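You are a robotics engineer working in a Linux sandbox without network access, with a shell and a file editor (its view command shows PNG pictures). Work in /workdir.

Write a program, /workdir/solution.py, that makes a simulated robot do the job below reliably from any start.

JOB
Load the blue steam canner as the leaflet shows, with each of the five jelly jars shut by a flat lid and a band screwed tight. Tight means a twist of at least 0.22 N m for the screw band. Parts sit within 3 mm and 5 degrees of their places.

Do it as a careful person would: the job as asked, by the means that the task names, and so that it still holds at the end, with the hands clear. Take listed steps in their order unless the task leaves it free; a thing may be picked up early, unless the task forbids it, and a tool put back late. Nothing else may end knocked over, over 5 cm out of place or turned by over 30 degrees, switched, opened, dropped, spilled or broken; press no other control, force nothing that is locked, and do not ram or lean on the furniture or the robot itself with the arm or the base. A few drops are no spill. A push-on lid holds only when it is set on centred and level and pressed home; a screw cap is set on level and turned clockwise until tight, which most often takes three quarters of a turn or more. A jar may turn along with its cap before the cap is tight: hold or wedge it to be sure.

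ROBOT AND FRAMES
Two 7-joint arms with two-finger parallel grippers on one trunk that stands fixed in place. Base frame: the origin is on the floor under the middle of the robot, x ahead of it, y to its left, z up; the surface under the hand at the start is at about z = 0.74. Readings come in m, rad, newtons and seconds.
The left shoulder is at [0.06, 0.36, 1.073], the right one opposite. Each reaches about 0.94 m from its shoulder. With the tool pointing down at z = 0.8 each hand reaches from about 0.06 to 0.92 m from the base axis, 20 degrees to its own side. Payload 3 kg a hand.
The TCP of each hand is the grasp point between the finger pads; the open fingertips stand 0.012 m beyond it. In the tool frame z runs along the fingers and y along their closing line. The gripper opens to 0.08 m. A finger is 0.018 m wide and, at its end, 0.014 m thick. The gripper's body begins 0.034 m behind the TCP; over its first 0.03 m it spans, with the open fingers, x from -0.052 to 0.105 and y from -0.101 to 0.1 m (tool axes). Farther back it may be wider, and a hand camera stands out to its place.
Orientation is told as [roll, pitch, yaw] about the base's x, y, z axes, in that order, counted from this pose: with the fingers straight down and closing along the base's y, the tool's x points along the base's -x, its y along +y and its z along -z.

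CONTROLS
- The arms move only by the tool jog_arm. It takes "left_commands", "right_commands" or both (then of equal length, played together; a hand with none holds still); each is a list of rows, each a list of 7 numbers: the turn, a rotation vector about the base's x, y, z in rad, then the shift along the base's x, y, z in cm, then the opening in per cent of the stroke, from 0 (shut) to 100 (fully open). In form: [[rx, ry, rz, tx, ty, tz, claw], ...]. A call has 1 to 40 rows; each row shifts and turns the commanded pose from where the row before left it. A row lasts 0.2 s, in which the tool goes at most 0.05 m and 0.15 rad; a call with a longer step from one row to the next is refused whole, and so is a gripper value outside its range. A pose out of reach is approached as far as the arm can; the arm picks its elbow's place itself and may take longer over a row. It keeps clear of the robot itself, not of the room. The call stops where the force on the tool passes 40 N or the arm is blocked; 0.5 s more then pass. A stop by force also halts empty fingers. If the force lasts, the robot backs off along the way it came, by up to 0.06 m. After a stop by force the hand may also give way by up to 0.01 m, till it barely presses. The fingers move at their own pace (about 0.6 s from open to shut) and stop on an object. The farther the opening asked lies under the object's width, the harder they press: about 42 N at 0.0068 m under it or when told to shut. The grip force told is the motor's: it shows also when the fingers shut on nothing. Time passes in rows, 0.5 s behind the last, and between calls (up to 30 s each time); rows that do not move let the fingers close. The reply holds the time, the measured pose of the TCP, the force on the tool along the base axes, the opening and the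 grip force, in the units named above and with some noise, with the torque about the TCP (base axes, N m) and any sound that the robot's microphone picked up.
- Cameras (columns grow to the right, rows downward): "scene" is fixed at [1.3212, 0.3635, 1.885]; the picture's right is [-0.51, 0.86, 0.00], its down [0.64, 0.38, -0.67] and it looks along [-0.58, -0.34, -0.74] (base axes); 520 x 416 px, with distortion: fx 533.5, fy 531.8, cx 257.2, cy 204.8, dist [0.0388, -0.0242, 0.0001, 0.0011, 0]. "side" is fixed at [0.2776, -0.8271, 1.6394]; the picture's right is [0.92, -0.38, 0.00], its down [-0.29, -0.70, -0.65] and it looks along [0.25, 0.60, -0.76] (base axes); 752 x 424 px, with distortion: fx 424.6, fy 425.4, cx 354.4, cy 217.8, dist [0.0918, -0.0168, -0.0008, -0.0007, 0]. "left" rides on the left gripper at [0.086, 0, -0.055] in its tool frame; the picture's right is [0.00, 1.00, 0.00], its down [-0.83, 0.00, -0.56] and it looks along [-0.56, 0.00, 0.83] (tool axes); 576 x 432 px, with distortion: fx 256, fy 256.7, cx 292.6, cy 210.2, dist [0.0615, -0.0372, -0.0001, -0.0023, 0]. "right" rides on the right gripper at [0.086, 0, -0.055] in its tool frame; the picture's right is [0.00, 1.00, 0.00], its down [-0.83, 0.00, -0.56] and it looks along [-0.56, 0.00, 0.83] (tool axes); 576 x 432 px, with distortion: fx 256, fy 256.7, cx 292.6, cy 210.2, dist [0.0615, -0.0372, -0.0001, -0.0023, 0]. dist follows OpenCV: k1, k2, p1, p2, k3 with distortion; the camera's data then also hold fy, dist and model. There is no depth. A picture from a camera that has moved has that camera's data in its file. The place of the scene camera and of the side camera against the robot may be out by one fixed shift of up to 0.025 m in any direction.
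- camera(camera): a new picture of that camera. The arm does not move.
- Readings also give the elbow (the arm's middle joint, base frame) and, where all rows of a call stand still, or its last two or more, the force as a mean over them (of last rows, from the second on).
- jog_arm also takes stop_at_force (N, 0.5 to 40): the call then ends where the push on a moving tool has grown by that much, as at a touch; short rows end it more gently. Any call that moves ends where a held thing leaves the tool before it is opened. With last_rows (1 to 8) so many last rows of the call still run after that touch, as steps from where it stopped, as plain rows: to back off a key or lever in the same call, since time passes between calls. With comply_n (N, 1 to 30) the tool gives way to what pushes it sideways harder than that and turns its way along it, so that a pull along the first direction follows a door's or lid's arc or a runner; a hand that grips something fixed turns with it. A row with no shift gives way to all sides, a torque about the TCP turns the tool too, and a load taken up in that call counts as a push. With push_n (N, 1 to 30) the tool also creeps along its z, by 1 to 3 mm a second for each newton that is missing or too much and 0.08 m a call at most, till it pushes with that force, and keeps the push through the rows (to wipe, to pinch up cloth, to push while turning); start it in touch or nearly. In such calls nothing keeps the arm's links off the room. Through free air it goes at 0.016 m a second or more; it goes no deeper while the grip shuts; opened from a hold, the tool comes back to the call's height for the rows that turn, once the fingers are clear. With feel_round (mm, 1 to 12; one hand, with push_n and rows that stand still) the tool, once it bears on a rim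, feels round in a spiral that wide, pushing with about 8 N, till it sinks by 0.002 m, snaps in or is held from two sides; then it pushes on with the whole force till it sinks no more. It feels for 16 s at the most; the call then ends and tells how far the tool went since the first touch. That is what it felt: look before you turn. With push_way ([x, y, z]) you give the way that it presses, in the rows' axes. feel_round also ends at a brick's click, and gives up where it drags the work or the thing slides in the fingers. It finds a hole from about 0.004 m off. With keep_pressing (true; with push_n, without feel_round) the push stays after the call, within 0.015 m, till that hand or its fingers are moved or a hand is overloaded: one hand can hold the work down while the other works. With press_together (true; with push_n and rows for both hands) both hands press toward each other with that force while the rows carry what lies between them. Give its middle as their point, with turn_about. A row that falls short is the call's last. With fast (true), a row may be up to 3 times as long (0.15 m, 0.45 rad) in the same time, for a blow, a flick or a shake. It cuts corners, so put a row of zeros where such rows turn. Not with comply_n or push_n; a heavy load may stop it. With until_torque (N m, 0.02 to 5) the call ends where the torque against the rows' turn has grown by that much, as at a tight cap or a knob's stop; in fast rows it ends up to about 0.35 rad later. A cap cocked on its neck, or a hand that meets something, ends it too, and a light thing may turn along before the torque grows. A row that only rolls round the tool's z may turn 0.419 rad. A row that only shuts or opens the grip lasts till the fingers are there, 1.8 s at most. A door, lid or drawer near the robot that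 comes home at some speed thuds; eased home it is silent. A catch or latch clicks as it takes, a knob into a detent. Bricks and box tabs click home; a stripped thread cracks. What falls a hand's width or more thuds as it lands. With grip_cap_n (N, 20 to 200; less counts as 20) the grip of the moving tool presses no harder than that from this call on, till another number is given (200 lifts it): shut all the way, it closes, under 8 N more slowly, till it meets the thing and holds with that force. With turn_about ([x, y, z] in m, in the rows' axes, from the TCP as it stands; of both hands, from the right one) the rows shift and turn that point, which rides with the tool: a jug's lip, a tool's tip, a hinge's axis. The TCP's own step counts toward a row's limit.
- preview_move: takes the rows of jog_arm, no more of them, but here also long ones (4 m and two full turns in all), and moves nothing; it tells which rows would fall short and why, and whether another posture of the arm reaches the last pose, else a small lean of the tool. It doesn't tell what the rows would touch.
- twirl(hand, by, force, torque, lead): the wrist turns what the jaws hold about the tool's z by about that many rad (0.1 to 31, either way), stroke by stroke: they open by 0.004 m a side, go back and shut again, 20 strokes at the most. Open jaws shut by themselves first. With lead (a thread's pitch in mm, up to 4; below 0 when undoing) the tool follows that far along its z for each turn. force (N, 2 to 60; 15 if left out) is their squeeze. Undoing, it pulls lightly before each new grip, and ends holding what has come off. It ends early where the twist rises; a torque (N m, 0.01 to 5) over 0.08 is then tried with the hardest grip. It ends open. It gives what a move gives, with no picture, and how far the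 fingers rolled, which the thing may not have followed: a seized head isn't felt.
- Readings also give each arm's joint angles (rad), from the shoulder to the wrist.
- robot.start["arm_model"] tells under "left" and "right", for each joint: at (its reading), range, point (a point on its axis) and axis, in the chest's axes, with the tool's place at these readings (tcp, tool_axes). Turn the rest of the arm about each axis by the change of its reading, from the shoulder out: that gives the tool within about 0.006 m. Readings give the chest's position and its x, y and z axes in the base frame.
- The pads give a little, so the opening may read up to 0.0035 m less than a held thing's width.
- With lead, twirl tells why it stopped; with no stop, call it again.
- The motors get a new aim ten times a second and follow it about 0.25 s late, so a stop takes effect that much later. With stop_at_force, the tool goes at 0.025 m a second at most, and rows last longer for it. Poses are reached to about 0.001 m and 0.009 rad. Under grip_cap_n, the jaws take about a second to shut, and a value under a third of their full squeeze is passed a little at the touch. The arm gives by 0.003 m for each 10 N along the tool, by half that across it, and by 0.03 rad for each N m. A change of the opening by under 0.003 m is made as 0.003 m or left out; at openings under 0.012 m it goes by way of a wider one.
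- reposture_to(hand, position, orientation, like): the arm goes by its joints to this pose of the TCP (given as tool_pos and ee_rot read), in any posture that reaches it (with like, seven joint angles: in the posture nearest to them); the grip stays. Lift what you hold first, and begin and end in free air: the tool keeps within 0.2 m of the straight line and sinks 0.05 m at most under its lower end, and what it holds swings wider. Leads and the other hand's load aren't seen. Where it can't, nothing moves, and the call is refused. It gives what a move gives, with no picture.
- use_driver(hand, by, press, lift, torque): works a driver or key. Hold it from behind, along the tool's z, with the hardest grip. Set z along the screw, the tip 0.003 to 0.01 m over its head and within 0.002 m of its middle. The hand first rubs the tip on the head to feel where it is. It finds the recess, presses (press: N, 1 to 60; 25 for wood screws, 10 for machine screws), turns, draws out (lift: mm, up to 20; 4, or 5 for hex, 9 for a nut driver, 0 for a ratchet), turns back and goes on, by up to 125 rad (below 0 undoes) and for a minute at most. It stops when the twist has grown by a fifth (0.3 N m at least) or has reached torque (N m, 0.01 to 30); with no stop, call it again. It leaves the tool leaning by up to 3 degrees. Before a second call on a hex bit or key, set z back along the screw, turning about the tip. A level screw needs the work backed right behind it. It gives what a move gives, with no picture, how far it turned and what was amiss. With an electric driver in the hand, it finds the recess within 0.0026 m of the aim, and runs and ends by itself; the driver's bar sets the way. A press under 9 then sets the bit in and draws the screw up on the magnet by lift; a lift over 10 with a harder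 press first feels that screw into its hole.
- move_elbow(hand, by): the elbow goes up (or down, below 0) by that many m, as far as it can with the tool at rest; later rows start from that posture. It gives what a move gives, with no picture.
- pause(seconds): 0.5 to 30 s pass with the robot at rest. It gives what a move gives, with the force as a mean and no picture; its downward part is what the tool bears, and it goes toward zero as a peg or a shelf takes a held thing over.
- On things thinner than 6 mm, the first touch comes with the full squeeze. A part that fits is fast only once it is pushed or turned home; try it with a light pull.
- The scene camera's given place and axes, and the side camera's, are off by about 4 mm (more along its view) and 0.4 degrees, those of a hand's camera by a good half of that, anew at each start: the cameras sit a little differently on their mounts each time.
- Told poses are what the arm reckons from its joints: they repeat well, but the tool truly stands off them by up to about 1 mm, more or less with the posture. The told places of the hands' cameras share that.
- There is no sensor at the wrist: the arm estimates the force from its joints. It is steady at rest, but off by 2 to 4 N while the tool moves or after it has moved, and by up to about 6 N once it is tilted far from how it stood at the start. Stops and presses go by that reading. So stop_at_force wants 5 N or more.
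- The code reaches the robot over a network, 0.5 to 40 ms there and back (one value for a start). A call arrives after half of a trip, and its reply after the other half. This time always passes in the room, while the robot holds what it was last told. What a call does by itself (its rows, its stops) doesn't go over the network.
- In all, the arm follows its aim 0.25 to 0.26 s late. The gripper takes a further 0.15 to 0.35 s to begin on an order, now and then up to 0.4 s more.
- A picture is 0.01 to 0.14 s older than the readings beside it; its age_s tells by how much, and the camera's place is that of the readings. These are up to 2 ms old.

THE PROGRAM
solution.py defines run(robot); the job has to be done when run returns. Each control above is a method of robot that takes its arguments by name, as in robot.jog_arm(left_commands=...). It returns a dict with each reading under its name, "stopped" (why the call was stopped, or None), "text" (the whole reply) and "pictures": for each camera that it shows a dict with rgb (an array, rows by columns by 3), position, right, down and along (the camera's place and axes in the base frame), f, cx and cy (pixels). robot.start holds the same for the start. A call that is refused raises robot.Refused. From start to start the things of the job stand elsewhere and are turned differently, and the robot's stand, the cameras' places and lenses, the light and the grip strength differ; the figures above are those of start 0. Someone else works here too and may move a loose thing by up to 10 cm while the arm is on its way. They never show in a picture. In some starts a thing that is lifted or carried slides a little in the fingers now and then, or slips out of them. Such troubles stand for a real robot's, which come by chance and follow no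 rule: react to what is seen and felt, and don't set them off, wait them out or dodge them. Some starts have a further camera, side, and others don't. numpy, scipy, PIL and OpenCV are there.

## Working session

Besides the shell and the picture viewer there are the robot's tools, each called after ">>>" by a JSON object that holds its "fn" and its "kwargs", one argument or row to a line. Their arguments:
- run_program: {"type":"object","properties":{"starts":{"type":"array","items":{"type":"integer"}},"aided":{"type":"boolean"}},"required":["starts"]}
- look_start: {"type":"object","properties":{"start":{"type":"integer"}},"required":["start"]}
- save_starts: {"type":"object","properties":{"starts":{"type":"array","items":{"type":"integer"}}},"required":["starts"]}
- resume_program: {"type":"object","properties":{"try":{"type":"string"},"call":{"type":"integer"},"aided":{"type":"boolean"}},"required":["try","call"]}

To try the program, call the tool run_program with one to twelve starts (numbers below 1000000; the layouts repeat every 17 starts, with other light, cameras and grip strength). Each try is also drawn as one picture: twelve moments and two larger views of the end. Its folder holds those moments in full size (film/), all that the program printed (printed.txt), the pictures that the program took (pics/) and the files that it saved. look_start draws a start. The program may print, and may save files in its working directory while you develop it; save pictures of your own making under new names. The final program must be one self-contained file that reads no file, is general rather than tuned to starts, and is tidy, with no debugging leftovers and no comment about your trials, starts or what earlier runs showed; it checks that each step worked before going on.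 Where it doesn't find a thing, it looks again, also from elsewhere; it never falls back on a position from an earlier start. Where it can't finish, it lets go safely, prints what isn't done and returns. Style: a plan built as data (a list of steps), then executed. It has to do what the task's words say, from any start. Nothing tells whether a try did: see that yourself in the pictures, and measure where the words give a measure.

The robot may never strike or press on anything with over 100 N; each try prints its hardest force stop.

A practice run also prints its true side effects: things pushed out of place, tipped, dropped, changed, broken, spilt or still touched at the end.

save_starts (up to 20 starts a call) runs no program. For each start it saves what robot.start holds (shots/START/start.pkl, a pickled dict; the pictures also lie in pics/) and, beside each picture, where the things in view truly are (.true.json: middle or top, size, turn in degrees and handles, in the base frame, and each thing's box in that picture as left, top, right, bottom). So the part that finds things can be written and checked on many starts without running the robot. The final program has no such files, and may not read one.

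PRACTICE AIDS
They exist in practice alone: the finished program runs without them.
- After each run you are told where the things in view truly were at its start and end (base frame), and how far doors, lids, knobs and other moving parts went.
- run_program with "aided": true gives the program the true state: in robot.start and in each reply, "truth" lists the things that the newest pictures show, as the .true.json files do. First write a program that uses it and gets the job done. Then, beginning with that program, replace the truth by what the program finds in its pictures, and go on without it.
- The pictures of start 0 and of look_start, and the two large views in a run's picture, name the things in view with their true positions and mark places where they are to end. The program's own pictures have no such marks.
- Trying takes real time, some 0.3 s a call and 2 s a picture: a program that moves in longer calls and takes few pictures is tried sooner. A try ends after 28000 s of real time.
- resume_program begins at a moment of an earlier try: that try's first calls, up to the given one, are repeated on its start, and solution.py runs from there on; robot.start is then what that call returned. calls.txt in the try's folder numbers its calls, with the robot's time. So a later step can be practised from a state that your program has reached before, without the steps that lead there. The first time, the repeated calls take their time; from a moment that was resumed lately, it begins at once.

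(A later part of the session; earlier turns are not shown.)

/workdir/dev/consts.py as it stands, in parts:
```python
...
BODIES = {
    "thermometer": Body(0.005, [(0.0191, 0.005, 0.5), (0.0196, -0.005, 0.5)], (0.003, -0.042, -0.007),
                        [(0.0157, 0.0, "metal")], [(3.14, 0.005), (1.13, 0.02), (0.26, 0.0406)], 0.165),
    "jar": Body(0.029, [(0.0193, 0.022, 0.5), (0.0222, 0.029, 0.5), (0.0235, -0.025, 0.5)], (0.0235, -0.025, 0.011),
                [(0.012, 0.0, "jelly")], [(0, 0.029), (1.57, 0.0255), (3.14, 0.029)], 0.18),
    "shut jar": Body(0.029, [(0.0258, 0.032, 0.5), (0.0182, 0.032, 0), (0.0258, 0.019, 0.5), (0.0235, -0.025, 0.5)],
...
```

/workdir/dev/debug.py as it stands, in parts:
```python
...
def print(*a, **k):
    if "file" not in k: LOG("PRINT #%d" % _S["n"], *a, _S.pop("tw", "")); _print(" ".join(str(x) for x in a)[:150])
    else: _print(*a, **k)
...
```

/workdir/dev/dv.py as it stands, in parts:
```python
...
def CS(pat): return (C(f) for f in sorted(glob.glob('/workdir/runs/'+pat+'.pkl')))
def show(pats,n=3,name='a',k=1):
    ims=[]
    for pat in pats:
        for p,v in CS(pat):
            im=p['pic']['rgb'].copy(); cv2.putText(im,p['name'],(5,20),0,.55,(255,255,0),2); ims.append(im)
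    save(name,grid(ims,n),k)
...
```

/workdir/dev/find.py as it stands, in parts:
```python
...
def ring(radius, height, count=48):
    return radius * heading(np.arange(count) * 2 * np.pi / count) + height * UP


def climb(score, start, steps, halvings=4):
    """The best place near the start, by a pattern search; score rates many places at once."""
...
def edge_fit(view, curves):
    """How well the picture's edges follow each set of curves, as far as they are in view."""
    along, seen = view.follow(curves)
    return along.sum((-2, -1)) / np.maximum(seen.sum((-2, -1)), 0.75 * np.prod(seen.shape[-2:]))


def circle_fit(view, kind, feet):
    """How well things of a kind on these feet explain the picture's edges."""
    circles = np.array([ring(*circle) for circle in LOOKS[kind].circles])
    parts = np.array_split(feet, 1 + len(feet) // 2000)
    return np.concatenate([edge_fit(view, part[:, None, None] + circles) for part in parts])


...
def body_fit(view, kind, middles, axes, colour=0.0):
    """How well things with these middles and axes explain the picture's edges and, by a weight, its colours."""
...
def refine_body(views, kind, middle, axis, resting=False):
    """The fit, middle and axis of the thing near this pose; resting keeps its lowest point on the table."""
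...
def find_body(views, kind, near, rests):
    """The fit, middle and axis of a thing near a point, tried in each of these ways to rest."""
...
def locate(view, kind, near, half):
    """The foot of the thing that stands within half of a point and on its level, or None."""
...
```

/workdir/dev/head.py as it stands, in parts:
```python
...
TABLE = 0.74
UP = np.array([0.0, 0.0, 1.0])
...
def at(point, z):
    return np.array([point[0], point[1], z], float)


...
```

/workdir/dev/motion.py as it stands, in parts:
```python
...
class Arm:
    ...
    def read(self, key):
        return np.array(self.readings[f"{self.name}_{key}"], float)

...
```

```bash
cd /workdir/dev; cat > t54.py <<'E'
from dv import *
show(['072_start609/c061[3579]*inspect','072_start609/c066[35]*inspect'],3)
for pat,near in (('072_start609/c061[3579]*inspect',(.559,-.025)),('072_start609/c066[3579]*inspect',(.572,.105))):
    vs=[v for p,v in CS(pat)]
    for ax,z in ((UP,.769),(-UP,.772)):
        f,m,a=refine_body(vs,'shut jar',at(near,z),ax); print(round(f,3),m.round(4),a.round(2),[np.mean([body_fit(v,'shut jar',m[None],a,c) for v in vs]).round(3) for c in (.2,)],
          {n:[np.mean([v.read(v.colours[n],m+ring(r,h)).mean() for v in vs]).round(2) for r,h in ((.012,.029),(.022,.03))] for n in ('jelly','gold','metal')})
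E
python3 t54.py
```

```text
0.416 [ 0.559  -0.0253  0.7712] [ 0.03 -0.03  1.  ] [np.float64(0.618)] {'jelly': [np.float32(0.87), np.float32(0.55)], 'gold': [np.float32(0.08), np.float32(0.06)], 'metal': [np.float32(0.13), np.float32(0.15)]}
0.335 [ 0.5612 -0.0225  0.7742] [-0.02  0.09 -1.  ] [np.float64(0.528)] {'jelly': [np.float32(0.86), np.float32(0.46)], 'gold': [np.float32(0.09), np.float32(0.03)], 'metal': [np.float32(0.14), np.float32(0.07)]}
0.388 [0.5718 0.1035 0.769 ] [0.04 0.04 1.  ] [np.float64(0.579)] {'jelly': [np.float32(0.87), np.float32(0.71)], 'gold': [np.float32(0.07), np.float32(0.01)], 'metal': [np.float32(0.13), np.float32(0.06)]}
0.301 [0.57   0.1028 0.7736] [-0.04 -0.05 -1.  ] [np.float64(0.487)] {'jelly': [np.float32(0.84), np.float32(0.53)], 'gold': [np.float32(0.06), np.float32(0.0)], 'metal': [np.float32(0.16), np.float32(0.09)]}
```

View /workdir/v/a.png

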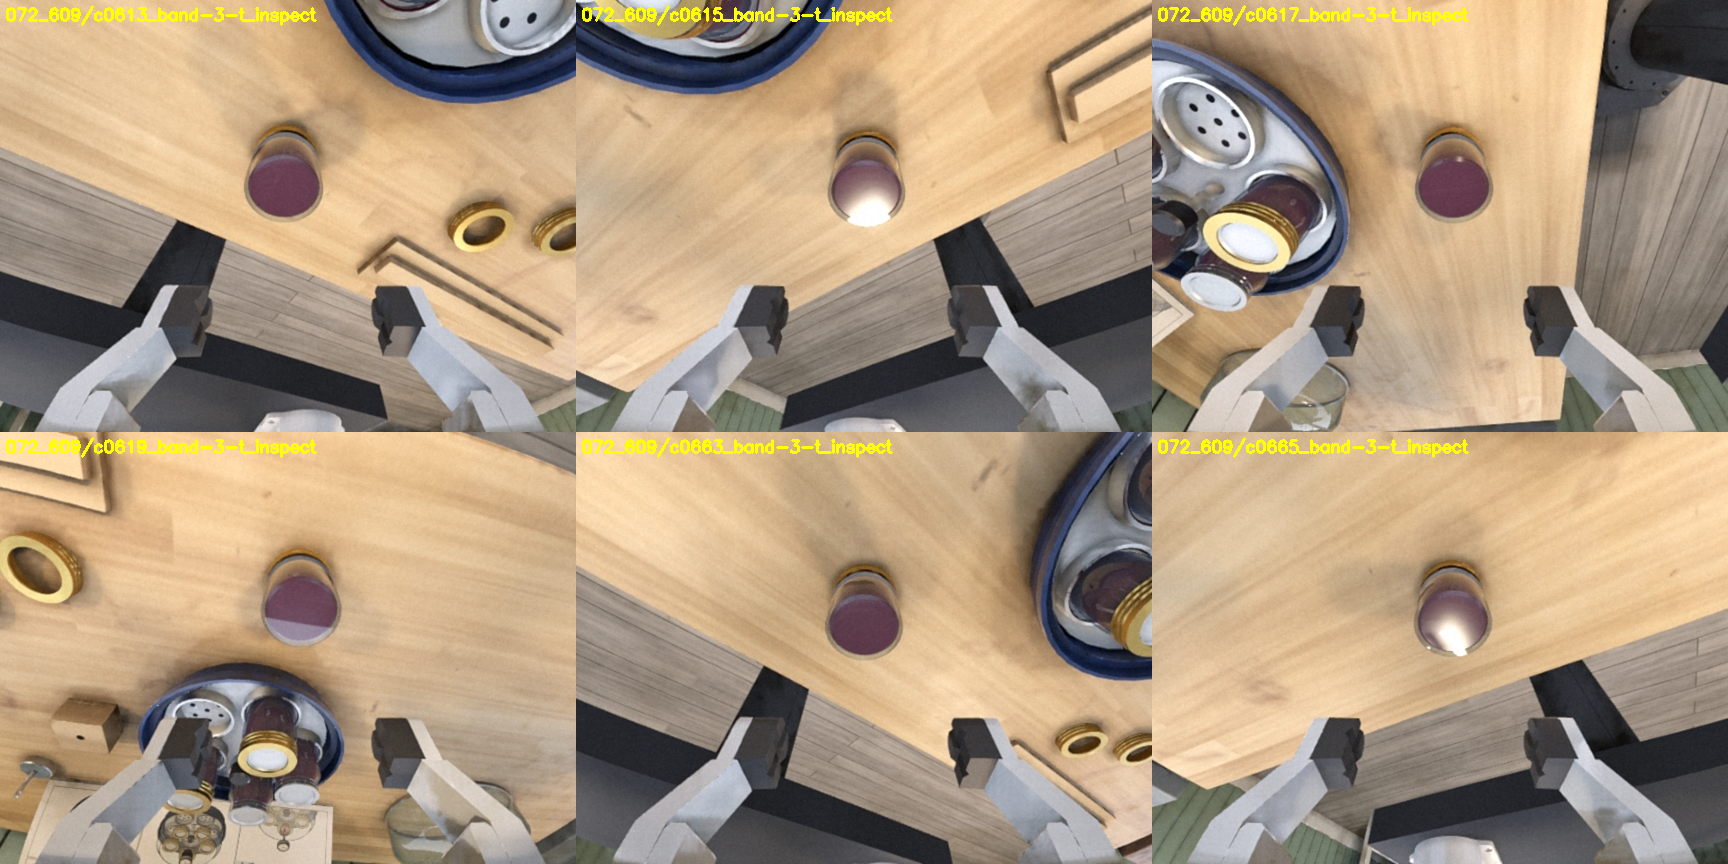

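```bash
cd /workdir/dev; cat > t55.py <<'E'
from dv import *
for pat,near in (('072_start609/c061[3579]*inspect',(.559,-.025)),('072_start609/c066[3579]*inspect',(.572,.105))):
    vs=[v for p,v in CS(pat)]
    out=[]
    for r in np.arange(.018,.028,.0005):
        best=max((climb(lambda P:np.mean([edge_fit(v,P[:,None,None]+ring(r,0)[None]) for v in vs],0),at(near,z),[.001,.001,.001]) for z in (.795,.801)),key=lambda o:o[0])
        out.append((round(r,4),round(float(best[0]),2),round(float(best[1][2]),4)))
    print([(float(a),b,c) for a,b,c in out])
    for v in vs:
        f=locate(v,'jar',at(near,.743),.02); print('locate jar',f if f is None else (f.round(3),circle_fit(v,'jar',f[None]).round(2)),end=' | ')
    print(); print(find_body(vs,'jar',at(near,TABLE),BODIES['jar'].rests))
E
python3 t55.py; grep -l "find_body \(jar\|shut jar\)" ../runs/0[3-7]*/log.txt | while read f; do grep -H "find_body \(jar\|shut jar\)" $f | head -3 | cut -c9-150; done | tail -60
```

```text
[(0.018, 0.17, 0.8034), (0.0185, 0.18, 0.8025), (0.019, 0.19, 0.8019), (0.0195, 0.19, 0.801), (0.02, 0.2, 0.8003), (0.0205, 0.22, 0.7994), (0.021, 0.26, 0.7986), (0.0215, 0.29, 0.7979), (0.022, 0.32, 0.7966), (0.0225, 0.33, 0.7956), (0.023, 0.37, 0.7953), (0.0235, 0.53, 0.7949), (0.024, 0.49, 0.7944), (0.0245, 0.39, 0.8001), (0.025, 0.45, 0.8003), (0.0255, 0.51, 0.7994), (0.026, 0.5, 0.7983), (0.0265, 0.47, 0.7974), (0.027, 0.4, 0.7965), (0.0275, 0.34, 0.7955), (0.028, 0.29, 0.7944)]
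locate jar (array([ 0.563, -0.024,  0.743]), array([0.24])) | locate jar None | locate jar None | locate jar (array([ 0.544, -0.031,  0.743]), array([0.26])) | 
(np.float64(0.41008748248082294), array([ 0.55925, -0.0255 ,  0.77   ]), array([-0.01105439,  0.01085164, -0.99988001]))
[(0.018, 0.2, 0.803), (0.0185, 0.2, 0.8021), (0.019, 0.2, 0.8015), (0.0195, 0.2, 0.7928), (0.02, 0.21, 0.8), (0.0205, 0.23, 0.7971), (0.021, 0.26, 0.8015), (0.0215, 0.27, 0.8013), (0.022, 0.3, 0.7965), (0.0225, 0.32, 0.7999), (0.023, 0.39, 0.7955), (0.0235, 0.55, 0.7949), (0.024, 0.53, 0.7944), (0.0245, 0.44, 0.793), (0.025, 0.46, 0.8001), (0.0255, 0.52, 0.7994), (0.026, 0.5, 0.7985), (0.0265, 0.46, 0.7975), (0.027, 0.39, 0.7966), (0.0275, 0.33, 0.7954), (0.028, 0.29, 0.7944)]
locate jar (array([0.576, 0.107, 0.743]), array([0.24])) | locate jar (array([0.568, 0.102, 0.743]), array([0.23])) | locate jar None | locate jar (array([0.57 , 0.103, 0.743]), array([0.23])) | 
(np.float64(0.3923270454758322), array([0.57275, 0.10475, 0.76975]), array([-0.0101575 , -0.00089766, -0.99994801]))
033_start66/log.txt: 188.2 #91 find_body jar 0.06 [0.6745 0.358  0.7692] tilt 94.4 true [0.696, 0.347, 0.769] tilt 0
038_start68/log.txt: 218.6 #102 find_body jar 0.31 [0.36   0.3492 0.7657] tilt 90.1 true [0.36, 0.35, 0.766] tilt 90
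038_start73/log.txt: 291.6 #160 find_body jar 0.07 [0.562  0.2595 0.771 ] tilt 10.6 true [0.542, 0.222, 0.769] tilt 0
038_start74/log.txt: 447.3 #214 find_body jar 0.05 [0.6338 0.0896 0.7632] tilt 90.9 true [0.614, 0.047, 0.769] tilt 0
041_start76/log.txt: 602.6 #346 find_body shut jar 0.20 [ 0.7325 -0.035   0.7855] tilt 48.8 true [0.712, -0.03, 0.784] tilt 0
041_start76/log.txt: 686.6 #380 find_body shut jar 0.20 [ 0.7313 -0.035   0.7862] tilt 49.1 true [0.712, -0.03, 0.784] tilt 0
041_start76/log.txt: 770.2 #414 find_body shut jar 0.20 [ 0.7318 -0.0347  0.7858] tilt 48.8 true [0.712, -0.03, 0.784] tilt 0
042_start76/log.txt: 614.6 #351 find_body shut jar 0.41 [ 0.5371 -0.0769  0.7653] tilt 88.6 true [0.537, -0.076, 0.766] tilt 90
042_start76/log.txt: 719.1 #398 find_body shut jar 0.46 [0.5016 0.0394 0.7656] tilt 89.3 true [0.502, 0.04, 0.766] tilt 90
042_start76/log.txt:1078.7 #577 find_body shut jar 0.38 [ 0.7053 -0.0276  0.785 ] tilt 77.1 true [0.706, -0.028, 0.785] tilt 78
043_start76/log.txt: 607.6 #350 find_body shut jar 0.34 [ 0.7733 -0.076   0.785 ] tilt 77.5 true [0.773, -0.076, 0.786] tilt 77
043_start76/log.txt: 712.8 #392 find_body shut jar 0.34 [ 0.7733 -0.076   0.7852] tilt 77.8 true [0.773, -0.076, 0.786] tilt 78
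043_start76/log.txt: 804.6 #431 find_body shut jar 0.33 [ 0.7733 -0.0757  0.7855] tilt 78.3 true [0.773, -0.076, 0.786] tilt 78
044_start76/log.txt:1005.6 #566 find_body shut jar 0.44 [0.5286 0.1766 0.7656] tilt 89.5 true [0.529, 0.177, 0.765] tilt 90
044_start76/log.txt:1115.3 #614 find_body shut jar 0.45 [0.5138 0.0474 0.7649] tilt 87.5 true [0.515, 0.048, 0.765] tilt 90
045_start101/log.txt: 236.6 #129 find_body jar 0.10 [0.37   0.165  0.7651] tilt 86.2 true [0.464, 0.246, 0.769] tilt 0
045_start74/log.txt: 441.9 #238 find_body jar 0.32 [0.5885 0.1179 0.766 ] tilt 90.1 true [0.589, 0.118, 0.766] tilt 90
045_start74/log.txt: 566.6 #286 find_body jar 0.29 [0.5888 0.1059 0.7657] tilt 90.1 true [0.589, 0.106, 0.766] tilt 90
045_start97/log.txt:1327.7 #767 find_body shut jar 0.30 [ 0.7022 -0.1573  0.7917] tilt 73.2 true [0.703, -0.158, 0.785] tilt 78
045_start97/log.txt:1452.6 #819 find_body shut jar 0.19 [ 0.6886 -0.4457  0.7696] tilt 12.8 true [0.753, -0.199, 0.784] tilt 0
045_start97/log.txt:1556.2 #867 find_body shut jar 0.16 [ 0.6899 -0.4459  0.7656] tilt 1.5 true [0.753, -0.199, 0.784] tilt 0
047_start97/log.txt:1427.0 #802 find_body shut jar 0.12 [ 0.8606 -0.1194  0.7669] tilt 92.1 true [0.816, -0.163, 0.784] tilt 0
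047_start97/log.txt:1515.0 #845 find_body shut jar 0.20 [ 0.6974 -0.4459  0.7665] tilt 82.7 true [0.754, -0.198, 0.784] tilt 0
047_start97/log.txt:1583.8 #875 find_body shut jar 0.13 [ 0.8614 -0.1204  0.7668] tilt 91.8 true [0.816, -0.163, 0.784] tilt 0
051_start205/log.txt: 163.2 #70 find_body jar 0.06 [0.5793 0.3623 0.7646] tilt 94.9 
051_start212/log.txt: 303.9 #165 find_body jar 0.34 [ 0.4605 -0.0626  0.7655] tilt 89.7 
051_start218/log.txt: 218.0 #109 find_body jar 0.07 [0.5338 0.1818 0.7647] tilt 95.2 
072_start609/log.txt:1077.5 #619 find_body shut jar 0.42 [ 0.559  -0.0252  0.771 ] tilt 2.4 
072_start609/log.txt:1189.5 #669 find_body shut jar 0.40 [0.5723 0.1051 0.7712] tilt 3.0 
072_start609/log.txt:1301.9 #718 find_body shut jar 0.41 [0.5713 0.1048 0.771 ] tilt 2.9 
```

```bash
cd /workdir/dev; ls; wc -l head.py consts.py view.py find.py motion.py job.py plan.py debug.py; cat consts.py
```

```text
armdata.py
base.py
build.sh
cache_009_start1_left.pkl
cache_009_start1_right.pkl
cache_009_start2_left.pkl
cache_009_start2_right.pkl
cache_009_start3_left.pkl
cache_009_start3_right.pkl
cache_009_start4_left.pkl
cache_009_start4_right.pkl
cache_009_start6_left.pkl
cache_009_start6_right.pkl
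cache_009_start9_left.pkl
cache_009_start9_right.pkl
cache_011_start17_left.pkl
cache_011_start17_right.pkl
cache_011_start18_right.pkl
cache_011_start19_left.pkl
cache_011_start19_right.pkl
cache_011_start20_left.pkl
cache_011_start20_right.pkl
cache_011_start21_left.pkl
cache_011_start21_right.pkl
cache_011_start22_left.pkl
cache_011_start22_right.pkl
cache_011_start23_left.pkl
cache_011_start23_right.pkl
cache_011_start26_left.pkl
cache_011_start26_right.pkl
cache_011_start28_left.pkl
cache_011_start28_right.pkl
cache_011_start30_left.pkl
cache_011_start30_right.pkl
cache_011_start31_left.pkl
cache_011_start31_right.pkl
cache_011_start32_left.pkl
cache_011_start32_right.pkl
cal011.pkl
col.pkl
consts.py
consts_v12.py
consts_v7.py
debug.py
dv.py
ed.py
ends.py
exp10.py
final_v1.py
final_v2.py
final_v3.py
final_v4.py
find.py
find_v12.py
find_v2.py
find_v7.py
fits.py
head.py
job.py
job_v1.py
job_v10.py
job_v11.py
job_v12.py
job_v2.py
job_v3.py
job_v4.py
job_v5.py
job_v6.py
job_v7.py
job_v8.py
job_v9.py
kin.py
lg
lib.py
motion.py
motion_old.py
motion_v12.py
motion_v4.py
motion_v6.py
motion_v8.py
o0
o1
off.py
pl.py
plan.py
pp.py
pr.sh
sm
t1.py
t10.py
t11.py
t12.py
t13.py
t14.py
t15.py
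t16.py
t17.py
t18.py
t19.py
t2.py
t20.py
t21.py
t22.py
t23.py
t24.py
t25.py
t26.py
t27.py
t28.py
t29.py
t3.py
t30.py
t31.py
t32.py
t33.py
t34.py
t35.py
t36.py
t37.py
t38.py
t39.py
t4.py
t40.py
t41.py
t42.py
t43.py
t44.py
t45.py
t46.py
t47.py
t48.py
t49.py
t5.py
t50.py
t51.py
t52.py
t53.py
t54.py
t55.py
t6.py
t7.py
t8.py
t9.py
view.py
view_v11.py
view_v12.py
x1.py
x10.py
x11.py
x12.py
x13.py
x14.py
x15.py
x16.py
x2.py
x2band.py
x2jar.py
x3.py
x4.py
x5.py
x6.py
x7.py
x8.py
x9.py
xdrop.py
xdrop2.py
xfresh.py
   49 head.py
   81 consts.py
   91 view.py
  254 find.py
  180 motion.py
  837 job.py
   52 plan.py
  118 debug.py
 1662 total

# A finger from its tip to its root: z in the tool's axes, then its inner and outer face from the jaw's opening.
FINGER = [(0.012, -0.001, 0.015), (-0.010, 0.0, 0.018), (-0.030, 0.006, 0.030), (-0.045, 0.0, 0.036)]
POCKET_RADIUS, HOLE_RADIUS, PLATE = 0.060, 0.016, 0.011
DIAL_RADIUS, DIAL_HALF, STEM_RADIUS, STEM_TIP = 0.0196, 0.005, 0.003, 0.042
LEAFLET_HALF, LEAFLET_HEIGHT, LEAFLET_SLOPE = 0.21, 0.25, 0.36
RAIL, JAR_RIM, KNOB_TOP, FINGERTIP = 0.758, 0.813, 0.094, 0.012
OVER_PAN, CRUISE, HIGH = 0.792, 0.895, 0.935
PROBES = np.array([(0, 0, 0), (1, 0, 0), (-1, 0, 0), (0, 1, 0), (0, -1, 0), (2, 0, 0), (-2, 0, 0)])
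AHEAD = np.array([0.7, 0.0, TABLE])  # the middle of the area that is searched
YAWS = np.radians(np.arange(-180, 180, 6))
RACK_PLAY = np.radians(np.arange(-9, 10, 1.5))
EASY_POSTURE = [0.0, -0.55, 0.0, 2.7, 0.0, 1.0, 0.0]
SIDEWAYS_POSTURE = [0.4, 0.3, -0.3, 2.3, 1.4, 1.6, -2.0]

# How a round thing looks: its edges as circles (radius, height over its foot) and how well they must fit,
# then a circle on it, its colour there and the share of the circle that must show it.
Look = namedtuple("Look", "circles fit probe colour share")
LOOKS = {
    "pan": Look([(0.110, 0.0375), (0.1045, 0.0375), (0.0963, 0.026)], 0.12, (0.106, 0.035), "blue", 0.1),
    "rack": Look([(0.0936, 0.011), (0.011, 0.060)], 0.2, (0.080, 0.011), "metal", 0.3),
    "knob": Look([(0.0105, 0.060), (0.011, 0.049)], 0.18, (0.006, 0.060), "black", 0.3),
    "jar": Look([(0.0193, 0.058), (0.0222, 0.058), (0.0193, 0.051)], 0.22, (0.014, 0.055), "jelly", 0.25),
    "lid": Look([(0.023, 0.003), (0.023, 0.0028), (0.0186, 0.003)], 0.3, (0.012, 0.002), "metal", 0.5),
    "band": Look([(0.0182, 0.013), (0.0258, 0.013)], 0.32, (0.022, 0.013), "gold", 0.4),
    "shut jar": Look([(0.0182, 0.061), (0.0258, 0.061)], 0.28, (0.022, 0.061), "gold", 0.4),
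    "dial": Look([(0.0191, 0.1045)], 0.25, (0.01, 0.1045), "pale", 0.7),
    "dome": Look([(0.018, 0.094), (0.0053, 0.094), (0.018, 0.080)], 0.25, (0.012, 0.094), "black", 0.0),
    "block": Look([(0.0036, 0.027)], 0.1, (0.0, 0.027), "spot", 0.0),
}

# A thing that may lie anyhow, about its middle and along its axis: half its height, its rims (radius, level and how
# much of them shows from the far end), its wall (radius, from, to), coloured rings (radius, level, colour), the ways
# in which it rests (tilt of the axis, height of the middle) and how well it must fit.
Body = namedtuple("Body", "half rims wall patches rests fit")
BODIES = {
    "thermometer": Body(0.005, [(0.0191, 0.005, 0.5), (0.0196, -0.005, 0.5)], (0.003, -0.042, -0.007),
                        [(0.0157, 0.0, "metal")], [(3.14, 0.005), (1.13, 0.02), (0.26, 0.0406)], 0.165),
    "jar": Body(0.029, [(0.0193, 0.022, 0.5), (0.0222, 0.029, 0.5), (0.0235, -0.025, 0.5)], (0.0235, -0.025, 0.011),
                [(0.012, 0.0, "jelly")], [(0, 0.029), (1.57, 0.0255), (3.14, 0.029)], 0.18),
    "shut jar": Body(0.029, [(0.0258, 0.032, 0.5), (0.0182, 0.032, 0), (0.0258, 0.019, 0.5), (0.0235, -0.025, 0.5)],
                     (0.0235, -0.025, 0.011), [(0.012, 0.0, "jelly"), (0.022, 0.032, "gold")],
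                     [(0, 0.029), (1.57, 0.0255), (3.14, 0.032)], 0.24),
    "lid": Body(0.002, [(0.023, 0.001, 0.5), (0.023, -0.001, 0.5), (0.0186, 0.001, 0), (0.0186, -0.001, 0)],
                (0.023, -0.001, 0.001), [(0.021, 0.001, "metal"), (0.021, -0.001, "jelly")],
                [(0, 0.002), (0, 0.01), (0, 0.02), (0.2, 0.006), (0.45, 0.013), (0.45, 0.019)], 0.33),
    "band": Body(0.0065, [(0.0258, 0.0065, 0.5), (0.0182, 0.0065, 1), (0.0258, -0.0065, 0.5), (0.0235, -0.0065, 0)],
                 (0.0258, -0.0065, 0.0065), [(0.0245, 0.0, "gold")],
                 [(0, 0.0065), (3.14, 0.0065), (0, 0.0145), (0.3, 0.013), (2.84, 0.013), (1.57, 0.0258)], 0.25),
}
RESTS_IN_RACK = [(0.2, 0.048), (0.4, 0.051), (0.6, 0.052), (0.8, 0.053), (1.1, 0.054), (1.4, 0.054), (3.14, 0.046)]

# How a part is handled: the height of the grip over its foot, its width there, the jaws' opening round it,
# how far the hand may lean, and the height of its foot when it sits in the canner.
Part = namedtuple("Part", "grip width opening lean seat")
PARTS = {
    "rack": Part(0.056, 0.0215, 0.040, 0.98, 0.744),
    "jar": Part(0.045, 0.051, 0.064, 0.45, 0.755),
    "lid": Part(0.0105, 0.044, 0.058, 0.0, 0.8115),
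    "band": Part(0.015, 0.050, 0.062, 0.0, 0.8076),
    "shut jar": Part(0.050, 0.051, 0.062, 0.2, 0.755),
    "dome": Part(0.087, 0.0355, 0.056, 0.98, 0.768),
}

# What is seen of a jar in each of its states: the kind of look and the height of that look's foot.
TOPS = {"jar": ("jar", 0.755), "lid": ("lid", 0.8115), "tight": ("shut jar", 0.755)}

# The room that a thing takes, as rings round its foot: inner radius, outer radius, height.
SHAPES = {
    "pan": [(0.095, 0.111, 0.038)],
    "rack": [(-1, 0.094, 0.024), (-1, 0.011, 0.062)],
    "jar": [(-1, 0.026, 0.061)],
    "lid": [(-1, 0.023, 0.003)],
    "band": [(-1, 0.026, 0.013)],
    "shut jar": [(-1, 0.026, 0.061)],
    "dome": [(-1, 0.103, 0.055), (-1, 0.085, 0.068), (-1, 0.05, 0.076), (-1, 0.018, 0.094)],
    "block": [(-1, 0.034, 0.027)],
    "rail": [(-1, 0.012, 0.0), (-1, 0.031, -0.010)],
    "meter": [(-1, 0.032, 0.040), (-1, 0.02, 0.0505)],
    "bump": [(-1, 0.0, 0.003)],
}
```

```bash
cd /workdir/dev; cat head.py view.py find.py
```

```text
"""Loads the steam canner in the leaflet's order: rack, jars, lids, bands screwed tight, dome and thermometer.

All things are found with the hands' cameras. The plan is a list of steps; each step checks its own result, and one
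that goes wrong is tried again after a new look at the table. Lengths are in m and angles in rad, in the base frame.
A thing's foot is the middle of its underside.
"""
import itertools
from collections import namedtuple

import cv2
import numpy as np
from scipy import ndimage
from scipy.optimize import least_squares
from scipy.spatial.transform import Rotation

TABLE = 0.74
UP = np.array([0.0, 0.0, 1.0])
TOOL_DOWN = np.diag([-1.0, 1.0, -1.0])


def unit(v):
    v = np.asarray(v, float)
    return v / np.linalg.norm(v, axis=-1, keepdims=True)


def turn(vector):
    return Rotation.from_rotvec(vector).as_matrix()


def heading(angle):
    return np.stack([np.cos(angle), np.sin(angle), np.zeros_like(angle)], -1)


def wrap(angle):
    return (angle + np.pi) % (2 * np.pi) - np.pi


def at(point, z):
    return np.array([point[0], point[1], z], float)


def apart(a, b):
    """The level distance between points."""
    return np.linalg.norm(np.asarray(a)[..., :2] - np.asarray(b)[..., :2], axis=-1)


def bearing(point, origin):
    return np.arctan2(point[1] - origin[1], point[0] - origin[0])


def sample(image, uv):
    """The image's values between its pixels; zero outside it."""
    flat = uv.reshape(-1, 2)
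    padded = np.zeros((len(flat) // 1024 * 1024 + 1024, 2), np.float32)
    padded[:len(flat)] = flat
    values = cv2.remap(image, padded.reshape(-1, 1024, 2), None, cv2.INTER_LINEAR)
    return values.reshape(-1, *image.shape[2:])[:len(flat)].reshape(uv.shape[:-1] + image.shape[2:])


class Camera:
    """What is learnt of a hand's camera: its true place on the mount and how it shows the table's wood."""

    def __init__(self):
        self.mount = np.zeros(6)
        self.wood = None


class View:
    """A picture of a hand's camera, with its colours and edges and without the hand itself."""

    def __init__(self, picture, camera, tcp, tool, opening):
        self.picture, self.tcp, self.tool = picture, tcp, tool
        self.focal = np.array([picture["f"], picture.get("fy", picture["f"])])
        self.middle = np.array([picture["cx"], picture["cy"]])
        self.distortion = np.array(picture.get("dist", np.zeros(5)), float)
        self.remount(camera.mount)
        self.free = self.mask_hand(opening)
        rgb = cv2.GaussianBlur(picture["rgb"].astype(np.float32), (0, 0), 0.7)

        slope = cv2.Scharr(rgb, -1, 1, 0) + 1j * cv2.Scharr(rgb, -1, 0, 1)
        twice, power = (slope ** 2).sum(2), (abs(slope) ** 2).sum(2)
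        twice *= self.free / (cv2.dilate(power, np.ones((5, 5))) + 12 * np.percentile(power, 40) + 2e4)
        self.edges = np.dstack([twice.real, twice.imag, self.free]).astype(np.float32)

        tones = np.log(rgb + 8) @ np.float32([[1, 0, -1], [0.5, -1, 0.5], [1 / 3] * 3]).T
        if camera.wood is None:
            table = level_grid(AHEAD, (0.1, 0.45), 0.004)
            seen = self.read(tones, table)[self.read(self.free, table) > 0.99]
            camera.wood = np.median(seen[seen[:, 0] > np.percentile(seen[:, 0], 30)], 0)
        warm, pink, light = np.moveaxis(tones - camera.wood, -1, 0)
        self.warm, self.light = warm, light
        jelly, glare = pink + 0.1 * warm > 0.05, rgb[..., :2].min(2) > 235
        wood = (abs(warm) < 0.2) & (abs(pink) < 0.06)
        spot = cv2.morphologyEx(light, cv2.MORPH_BLACKHAT, np.ones((9, 9))) > 0.15
        colours = {
            "wood": wood,
            "jelly": jelly,
            "blue": warm < -0.55,
            "gold": (pink < -0.045) & (warm > -0.2) | glare,
            "metal": (warm > -0.65) & (warm < -0.2) & ~jelly,
            "pale": light > -0.25,
            "black": (light < -0.15) & (warm < -0.05) & ~jelly,
            "spot": cv2.dilate(np.uint8(spot & (cv2.blur(np.float32(wood), (15, 15)) > 0.7)), np.ones((3, 3))),
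        }
        self.colours = {name: mask * self.free for name, mask in colours.items()}

    def remount(self, mount):
        """Correct the camera's told place by a shift and a turn in its own axes."""
        told = Rotation.from_matrix([self.picture[key] for key in ("right", "down", "along")]).as_matrix()
        self.origin = self.picture["position"] + mount[:3] @ told
        self.axes = turn(mount[3:]) @ told

    def mask_hand(self, opening):
        """One where the picture shows the room, zero where it shows the fingers."""
        mask = np.ones(self.picture["rgb"].shape[:2], np.uint8)
        for side, ends in itertools.product((-1, 1), zip(FINGER, FINGER[1:])):
            corners = [(x, side * (opening / 2 + y), z) for z, *ys in ends for y in ys for x in (-0.011, 0.011)]
            outline = self.pixels(self.tcp + corners @ self.tool.T).astype(np.int32)
            cv2.fillConvexPoly(mask, cv2.convexHull(outline), 0)
        mask[-25:] = 0
        return cv2.erode(mask, np.ones((5, 5)), borderValue=0).astype(np.float32)

    def pixels(self, points):
        """Where points lie in the picture."""
        x, y, z = np.tensordot(self.axes, points - self.origin, (1, -1))
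        x, y = x / np.maximum(z, 1e-3), y / np.maximum(z, 1e-3)
        k1, k2, p1, p2, k3 = self.distortion
        r2 = np.minimum(x * x + y * y, 2.3)
        radial = 1 + r2 * (k1 + r2 * (k2 + r2 * k3)) + 2 * np.clip(p1 * y + p2 * x, -0.1, 0.1)
        return np.stack([x * radial + p2 * r2, y * radial + p1 * r2], -1) * self.focal + self.middle

    def read(self, image, points):
        return sample(image, self.pixels(points))

    def follow(self, curves):
        """For each point of the curves: how well an edge runs along it (-1 to 1) and whether it is in view."""
        uv = self.pixels(curves)
        way = np.gradient(uv[..., 0] + 1j * uv[..., 1], axis=-1) ** 2
        found = sample(self.edges, uv)
        return -(found[..., 0] * way.real + found[..., 1] * way.imag) / (abs(way) + 1e-9), found[..., 2]

def level_grid(centre, half, cell):
    """Points on a level rectangle round the centre; half is its half size, or those along x and y."""
    steps = [np.arange(-size, size + cell / 2, cell) for size in np.broadcast_to(half, 2)]
    return centre + np.stack(np.meshgrid(*steps, [0.0], indexing="ij"), -1)[:, :, 0]


def ring(radius, height, count=48):
    return radius * heading(np.arange(count) * 2 * np.pi / count) + height * UP


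def climb(score, start, steps, halvings=4):
    """The best place near the start, by a pattern search; score rates many places at once."""
    moves = np.array(list(itertools.product(*[(0, -step, step) if step else (0,) for step in steps])))
    for _ in range(12 * halvings):
        scores = score(start + moves)
        best = np.argmax(scores)
        start = start + moves[best]
        if best == 0:
            moves, halvings = moves / 2, halvings - 1
            if not halvings:
                break
    return scores[best], start


def edge_fit(view, curves):
    """How well the picture's edges follow each set of curves, as far as they are in view."""
    along, seen = view.follow(curves)
    return along.sum((-2, -1)) / np.maximum(seen.sum((-2, -1)), 0.75 * np.prod(seen.shape[-2:]))


def circle_fit(view, kind, feet):
    """How well things of a kind on these feet explain the picture's edges."""
    circles = np.array([ring(*circle) for circle in LOOKS[kind].circles])
    parts = np.array_split(feet, 1 + len(feet) // 2000)
    return np.concatenate([edge_fit(view, part[:, None, None] + circles) for part in parts])


def coloured(view, kind, feet):
    """Whether things on these feet would show enough of their colour."""
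    look = LOOKS[kind]
    probes = feet[..., None, :] + ring(*look.probe)
    return view.read(view.colours[look.colour], probes).sum(-1) >= look.share * view.read(view.free, probes).sum(-1)


def on_circle(view, image, grid, radius, height):
    """The image's mean on a level circle round each point of the grid."""
    steps = int(radius / (grid[1, 0, 0] - grid[0, 0, 0]))
    circle = cv2.circle(np.zeros((2 * steps + 1,) * 2, np.float32), (steps, steps), steps, 1)
    return cv2.filter2D(view.read(image, grid + height * UP), -1, circle / circle.sum())


def summits(grid, scores, least, spacing):
    """The local best points of the grid, best first."""
    size = int(2 * spacing / (grid[1, 0, 0] - grid[0, 0, 0]))
    tops = (scores == ndimage.maximum_filter(scores, size)) & (scores > least)
    found = []
    for index in np.argsort(-scores[tops]):
        if all(apart(grid[tops][index], other) > spacing for _, other in found):
            found.append((scores[tops][index], grid[tops][index]))
    return found


def search(views, kind, centre, half):
    """Things of a kind that stand on the centre's level, roughly, as (fit, foot) and best first."""
    look, grid, least = LOOKS[kind], level_grid(centre, half, 0.002), 0.25 if kind == "pan" else 0.5
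    seen = np.array([on_circle(view, view.free, grid, *look.probe) for view in views])
    colours = np.array([on_circle(view, view.colours[look.colour], grid, *look.probe) for view in views])
    likely = ndimage.maximum_filter(colours.sum(0) > least * np.maximum(seen.sum(0), 1.0), 3)
    fits = np.zeros(seen.shape)
    for view, fit, colour in zip(views, fits, colours):
        worth = likely & (ndimage.maximum_filter(colour, 3) > 0.8 * least)
        fit[worth] = circle_fit(view, kind, grid[worth])
    fits = ndimage.maximum_filter(fits, (1, 5, 5)) * 0.7 + ndimage.uniform_filter(fits, (1, 3, 3)) * 0.3
    return summits(grid, (fits * seen).sum(0) / (seen.sum(0) + 0.5), 0.1, 0.04)


def search_patches(views, colour, centre, half):
    """Small patches of a colour on the wood that show in two views or more, as (score, point) and best first."""
    grid, scores = level_grid(centre, half, 0.002), []
    for view in views:
        core, around, wood = (on_circle(view, view.colours[name], grid, radius, 0.016)
                              for name, radius in ((colour, 0.008), (colour, 0.034), ("wood", 0.04)))
        scores.append(cv2.GaussianBlur((core - around).clip(0) * np.sqrt(wood.clip(0)), (0, 0), 2))
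    return summits(grid, np.sqrt(np.sort(scores, 0)[-2:].prod(0)), 0.1, 0.04)


def find_leaflet(views, pan):
    """The middle of the leaflet's foot and its turn: along that line behind the pan the wood's warm colour ends."""
    grid, options = level_grid(pan + (0.21, 0, 0), (0.075, 0.38), 0.002), []
    seen = sum(view.read(view.free, grid) for view in views)
    warm = sum(view.read(view.warm * view.free, grid) for view in views) / (seen + 0.01)
    fall = (np.roll(warm, 2, 0) - np.roll(warm, -2, 0)).clip(-0.1, 0.2)
    fall[:2] = fall[-2:] = 0
    for yaw in np.radians(np.arange(-12, 13)):
        line, end = np.zeros((61, 221), np.float32), np.rint(LEAFLET_HALF / 0.002 * heading(-yaw)[:2]).astype(int)
        fits = cv2.filter2D(fall, -1, cv2.line(line, (110, 30) - end, (110, 30) + end, 1), borderType=0)
        options.append((fits.max(), grid.reshape(-1, 3)[fits.argmax()], yaw))
    return max(options, key=lambda one: one[0])[1:]


def body_fit(view, kind, middles, axes, colour=0.0):
    """How well things with these middles and axes explain the picture's edges and, by a weight, its colours."""
    body, middles, axes = BODIES[kind], middles[:, None], np.broadcast_to(axes, middles.shape)[:, None]
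    towards = unit(view.origin - middles)
    facing = (towards * axes).sum(-1)
    across = unit(np.cross(axes, towards))
    x, y, _ = ring(1, 0, 40).T
    circle = x[:, None] * np.cross(across, axes) + y[:, None] * across
    along = np.linspace(*body.wall[1:], 20)[:, None]
    wall = np.r_[along, along[::-1]] * axes + body.wall[0] * np.repeat([1, -1], 20)[:, None] * across
    curves = [radius * circle + level * axes for radius, level, _ in body.rims] + [wall]
    shown = [1.0 * ((facing * level > 0) | (x > 1 - 2 * share)) for _, level, share in body.rims]
    hidden = np.linalg.norm(np.cross(wall + DIAL_HALF * axes, towards), axis=-1) < DIAL_RADIUS * facing
    shown.append(min(1.0, np.ptp(along) / 0.035) * ~(hidden & (kind == "thermometer")))
    fits = (view.follow(middles[:, None] + np.stack(curves, 1))[0] * np.stack(shown, 1)).sum((1, 2)) / 120
    for radius, level, name in body.patches if colour else ():
        share = view.read(view.colours[name], middles + radius * circle + level * axes).mean(1)
        fits += colour * share * (facing[:, 0] * level >= 0)
    return fits


def refine_body(views, kind, middle, axis, resting=False):
    """The fit, middle and axis of the thing near this pose; resting keeps its lowest point on the table."""
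    body, first = BODIES[kind], unit(np.cross(axis, [0.6, 0.7, 0.4]))
    tips = np.array([first, np.cross(axis, first)]) / 0.03
    corners = np.array([rim[:2] for rim in body.rims] + [body.wall[:2]])

    def unpack(poses):
        axes = unit(axis + poses[:, 3:] @ tips)
        lowest = TABLE + (corners @ [apart(axes, UP), -axes[:, 2]]).max(0)
        return np.c_[poses[:, :2], lowest if resting else np.maximum(lowest, poses[:, 2])], axes

    fit, pose = climb(lambda poses: np.mean([body_fit(view, kind, *unpack(poses)) for view in views], 0),
                      np.r_[middle, 0, 0], [0.002, 0.002, 0 if resting else 0.002, 0.002, 0.002])
    return fit, *(part[0] for part in unpack(pose[None]))


def find_body(views, kind, near, rests):
    """The fit, middle and axis of a thing near a point, tried in each of these ways to rest."""

    def fit_of(middles, axis):
        return np.mean([body_fit(view, kind, middles, axis, colour=0.2) for view in views], 0)

    tries = []
    for tilt, height in rests:
        middles = level_grid(at(near, TABLE + height), 0.03, 0.002).reshape(-1, 3)
        for way in np.linspace(0, 2 * np.pi, int(1 + 22 * np.sin(tilt)), endpoint=False):
            axis = np.sin(tilt) * heading(way) + np.cos(tilt) * UP
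            fits = fit_of(middles, axis)
            tries.append((fits.max(), middles[fits.argmax()], axis))
    tries.sort(key=lambda one: -one[0])
    poses = [refine_body(views, kind, middle, sign * axis, resting=kind == "thermometer")
             for _, middle, axis in tries[:6] for sign in (1, -1)]
    return max(poses, key=lambda pose: fit_of(pose[1][None], pose[2]))


def find_held(views, kind, tcp, tool, middle, axis):
    """The fit, middle and axis of a thing that may have slid and tipped in a hand from this pose in the tool's axes."""
    slides = level_grid(np.zeros(3), 0.018, 0.0015).reshape(-1, 3) @ tool.T[[0, 2, 1]]
    middle, poses = tcp + tool @ middle, []
    for tipped in (tool @ turn([0, tip, 0]) @ axis for tip in (0, -0.15, 0.15)):
        fits = np.mean([body_fit(view, kind, middle + slides, tipped) for view in views], 0)
        poses += [refine_body(views, kind, middle + slide, tipped) for slide in (0.0, *slides[np.argsort(-fits)[:4]])]
    return max(poses, key=lambda one: one[0])


def upturned(view, kind, foot):
    """Whether a lid or a band that lies on this foot's level looks the wrong way up."""
    if kind not in ("lid", "band"):
        return False
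    middles = level_grid(foot + BODIES[kind].half * UP, 0.002, 0.0005).reshape(-1, 3)
    return body_fit(view, kind, middles, -UP, 0.3).max() > body_fit(view, kind, middles, UP, 0.3).max()


def locate(view, kind, near, half):
    """The foot of the thing that stands within half of a point and on its level, or None."""
    feet = level_grid(near, half, 0.001).reshape(-1, 3)
    best = feet[np.argsort(-circle_fit(view, kind, feet))[:3]]
    fit, foot = max((climb(lambda some: circle_fit(view, kind, some), foot, [0.0005, 0.0005, 0]) for foot in best),
                    key=lambda one: one[0])
    return foot if fit > LOOKS[kind].fit and coloured(view, kind, foot) and not upturned(view, kind, foot) else None


def slide_of(view, kind, foot):
    """How far a held thing hangs below this foot; zero unless the picture clearly tells otherwise."""
    slides = np.arange(-0.003, 0.014, 0.0002)
    fits = circle_fit(view, kind, foot - np.outer(slides, UP))
    return slides[fits.argmax()] if fits.max() > fits[abs(slides) < 0.0015].max() + 0.04 else 0.0


def dark_dots(view, centre, half):
    """The middles of the small spots on the centre's level that are darker than all round them."""
    cell = 0.0006
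    points = level_grid(centre, half, cell)
    light = cv2.GaussianBlur(view.read(view.light, points), (0, 0), 1.5)
    around = np.rint(ring(8, 0, 12)[:, :2]).astype(int)
    contrast = np.min([np.roll(light, step, (0, 1)) for step in around], 0) - light
    depth = cv2.GaussianBlur(light, (0, 0), 5) - cv2.GaussianBlur(light, (0, 0), 1.5)
    peaks = (depth == ndimage.maximum_filter(depth, 9)) & (contrast > 0.15)
    i, j = np.nonzero(peaks & ndimage.binary_erosion(view.read(view.free, points) > 0.99, iterations=8))
    dots = points[i, j]
    for axis, (a, b) in enumerate([(depth[i - 1, j], depth[i + 1, j]), (depth[i, j - 1], depth[i, j + 1])]):
        dots[:, axis] += cell * (b - a) / (4 * depth[i, j] - 2 * a - 2 * b + 1e-9)
    return dots


def pocket_floors(foot, yaw):
    return foot + POCKET_RADIUS * heading(yaw + np.radians(np.arange(0, 360, 72))) + PLATE * UP


def rack_holes(foot, yaw):
    """The rack's steam holes: seven in each of the five pockets."""
    rosette = np.r_[[[0, 0, 0]], HOLE_RADIUS * heading(yaw + np.radians(np.arange(18, 378, 60)))]
    return (pocket_floors(foot, yaw)[:, None] + rosette).reshape(-1, 3)


def match_holes(view, foot, yaws, scales=(1.0,)):
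    """Steam holes in view of a rack near this foot: its best yaw, the holes' places and their numbers."""
    dots = dark_dots(view, foot + PLATE * UP, 0.1)
    best = (0.0, yaws[0], dots[:0], np.zeros(0, int))
    for yaw, scale in itertools.product(yaws, scales):
        gaps = dots[:, None] - foot - (rack_holes(foot, yaw) - foot) * (scale, scale, 1)
        for shift in gaps[np.linalg.norm(gaps, axis=2) < 0.009][::2]:
            misses = apart(gaps, shift)
            score, near = np.exp(-(misses.min(1) / 0.0015) ** 2).sum(), misses.min(1) < 0.0025
            if score > best[0]:
                best = (score, yaw, dots[near], misses.argmin(1)[near])
    return best[1:]


def calibrate(views, foot):
    """From several views of the rack: the camera's place on its mount and the rack's foot and yaw, or None."""

    def best_match(view):
        feet = [one for one in (foot, locate(view, "rack", foot, 0.02)) if one is not None]
        yaws, scales = np.radians(np.arange(0, 360, 2)), np.linspace(0.955, 1.045, 5)
        return max((match_holes(view, one, yaws, scales) for one in feet), key=lambda one: len(one[2]))

    matches = [best_match(view) for view in views]
    seen = [(view, view.pixels(dots), holes) for view, (_, dots, holes) in zip(views, matches) if len(holes) >= 9]
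    if len(seen) < 2:
        return None

    def misses(guess):
        places = rack_holes(at(guess[6:], foot[2]), guess[8])
        for view in views:
            view.remount(guess[:6])
        errors = [(view.pixels(places[holes]) - uv).ravel() for view, uv, holes in seen]
        return np.concatenate(errors + [guess[:3] / 0.006, guess[3:6] / 0.008])

    yaw = max(matches, key=lambda one: len(one[2]))[0]
    fit = least_squares(misses, np.r_[np.zeros(6), foot[:2], yaw], loss="soft_l1", f_scale=0.7, x_scale=0.001)
    return (fit.x[:6], at(fit.x[6:], foot[2]), fit.x[8]) if np.percentile(abs(fit.fun), 80) < 1.0 else None
```

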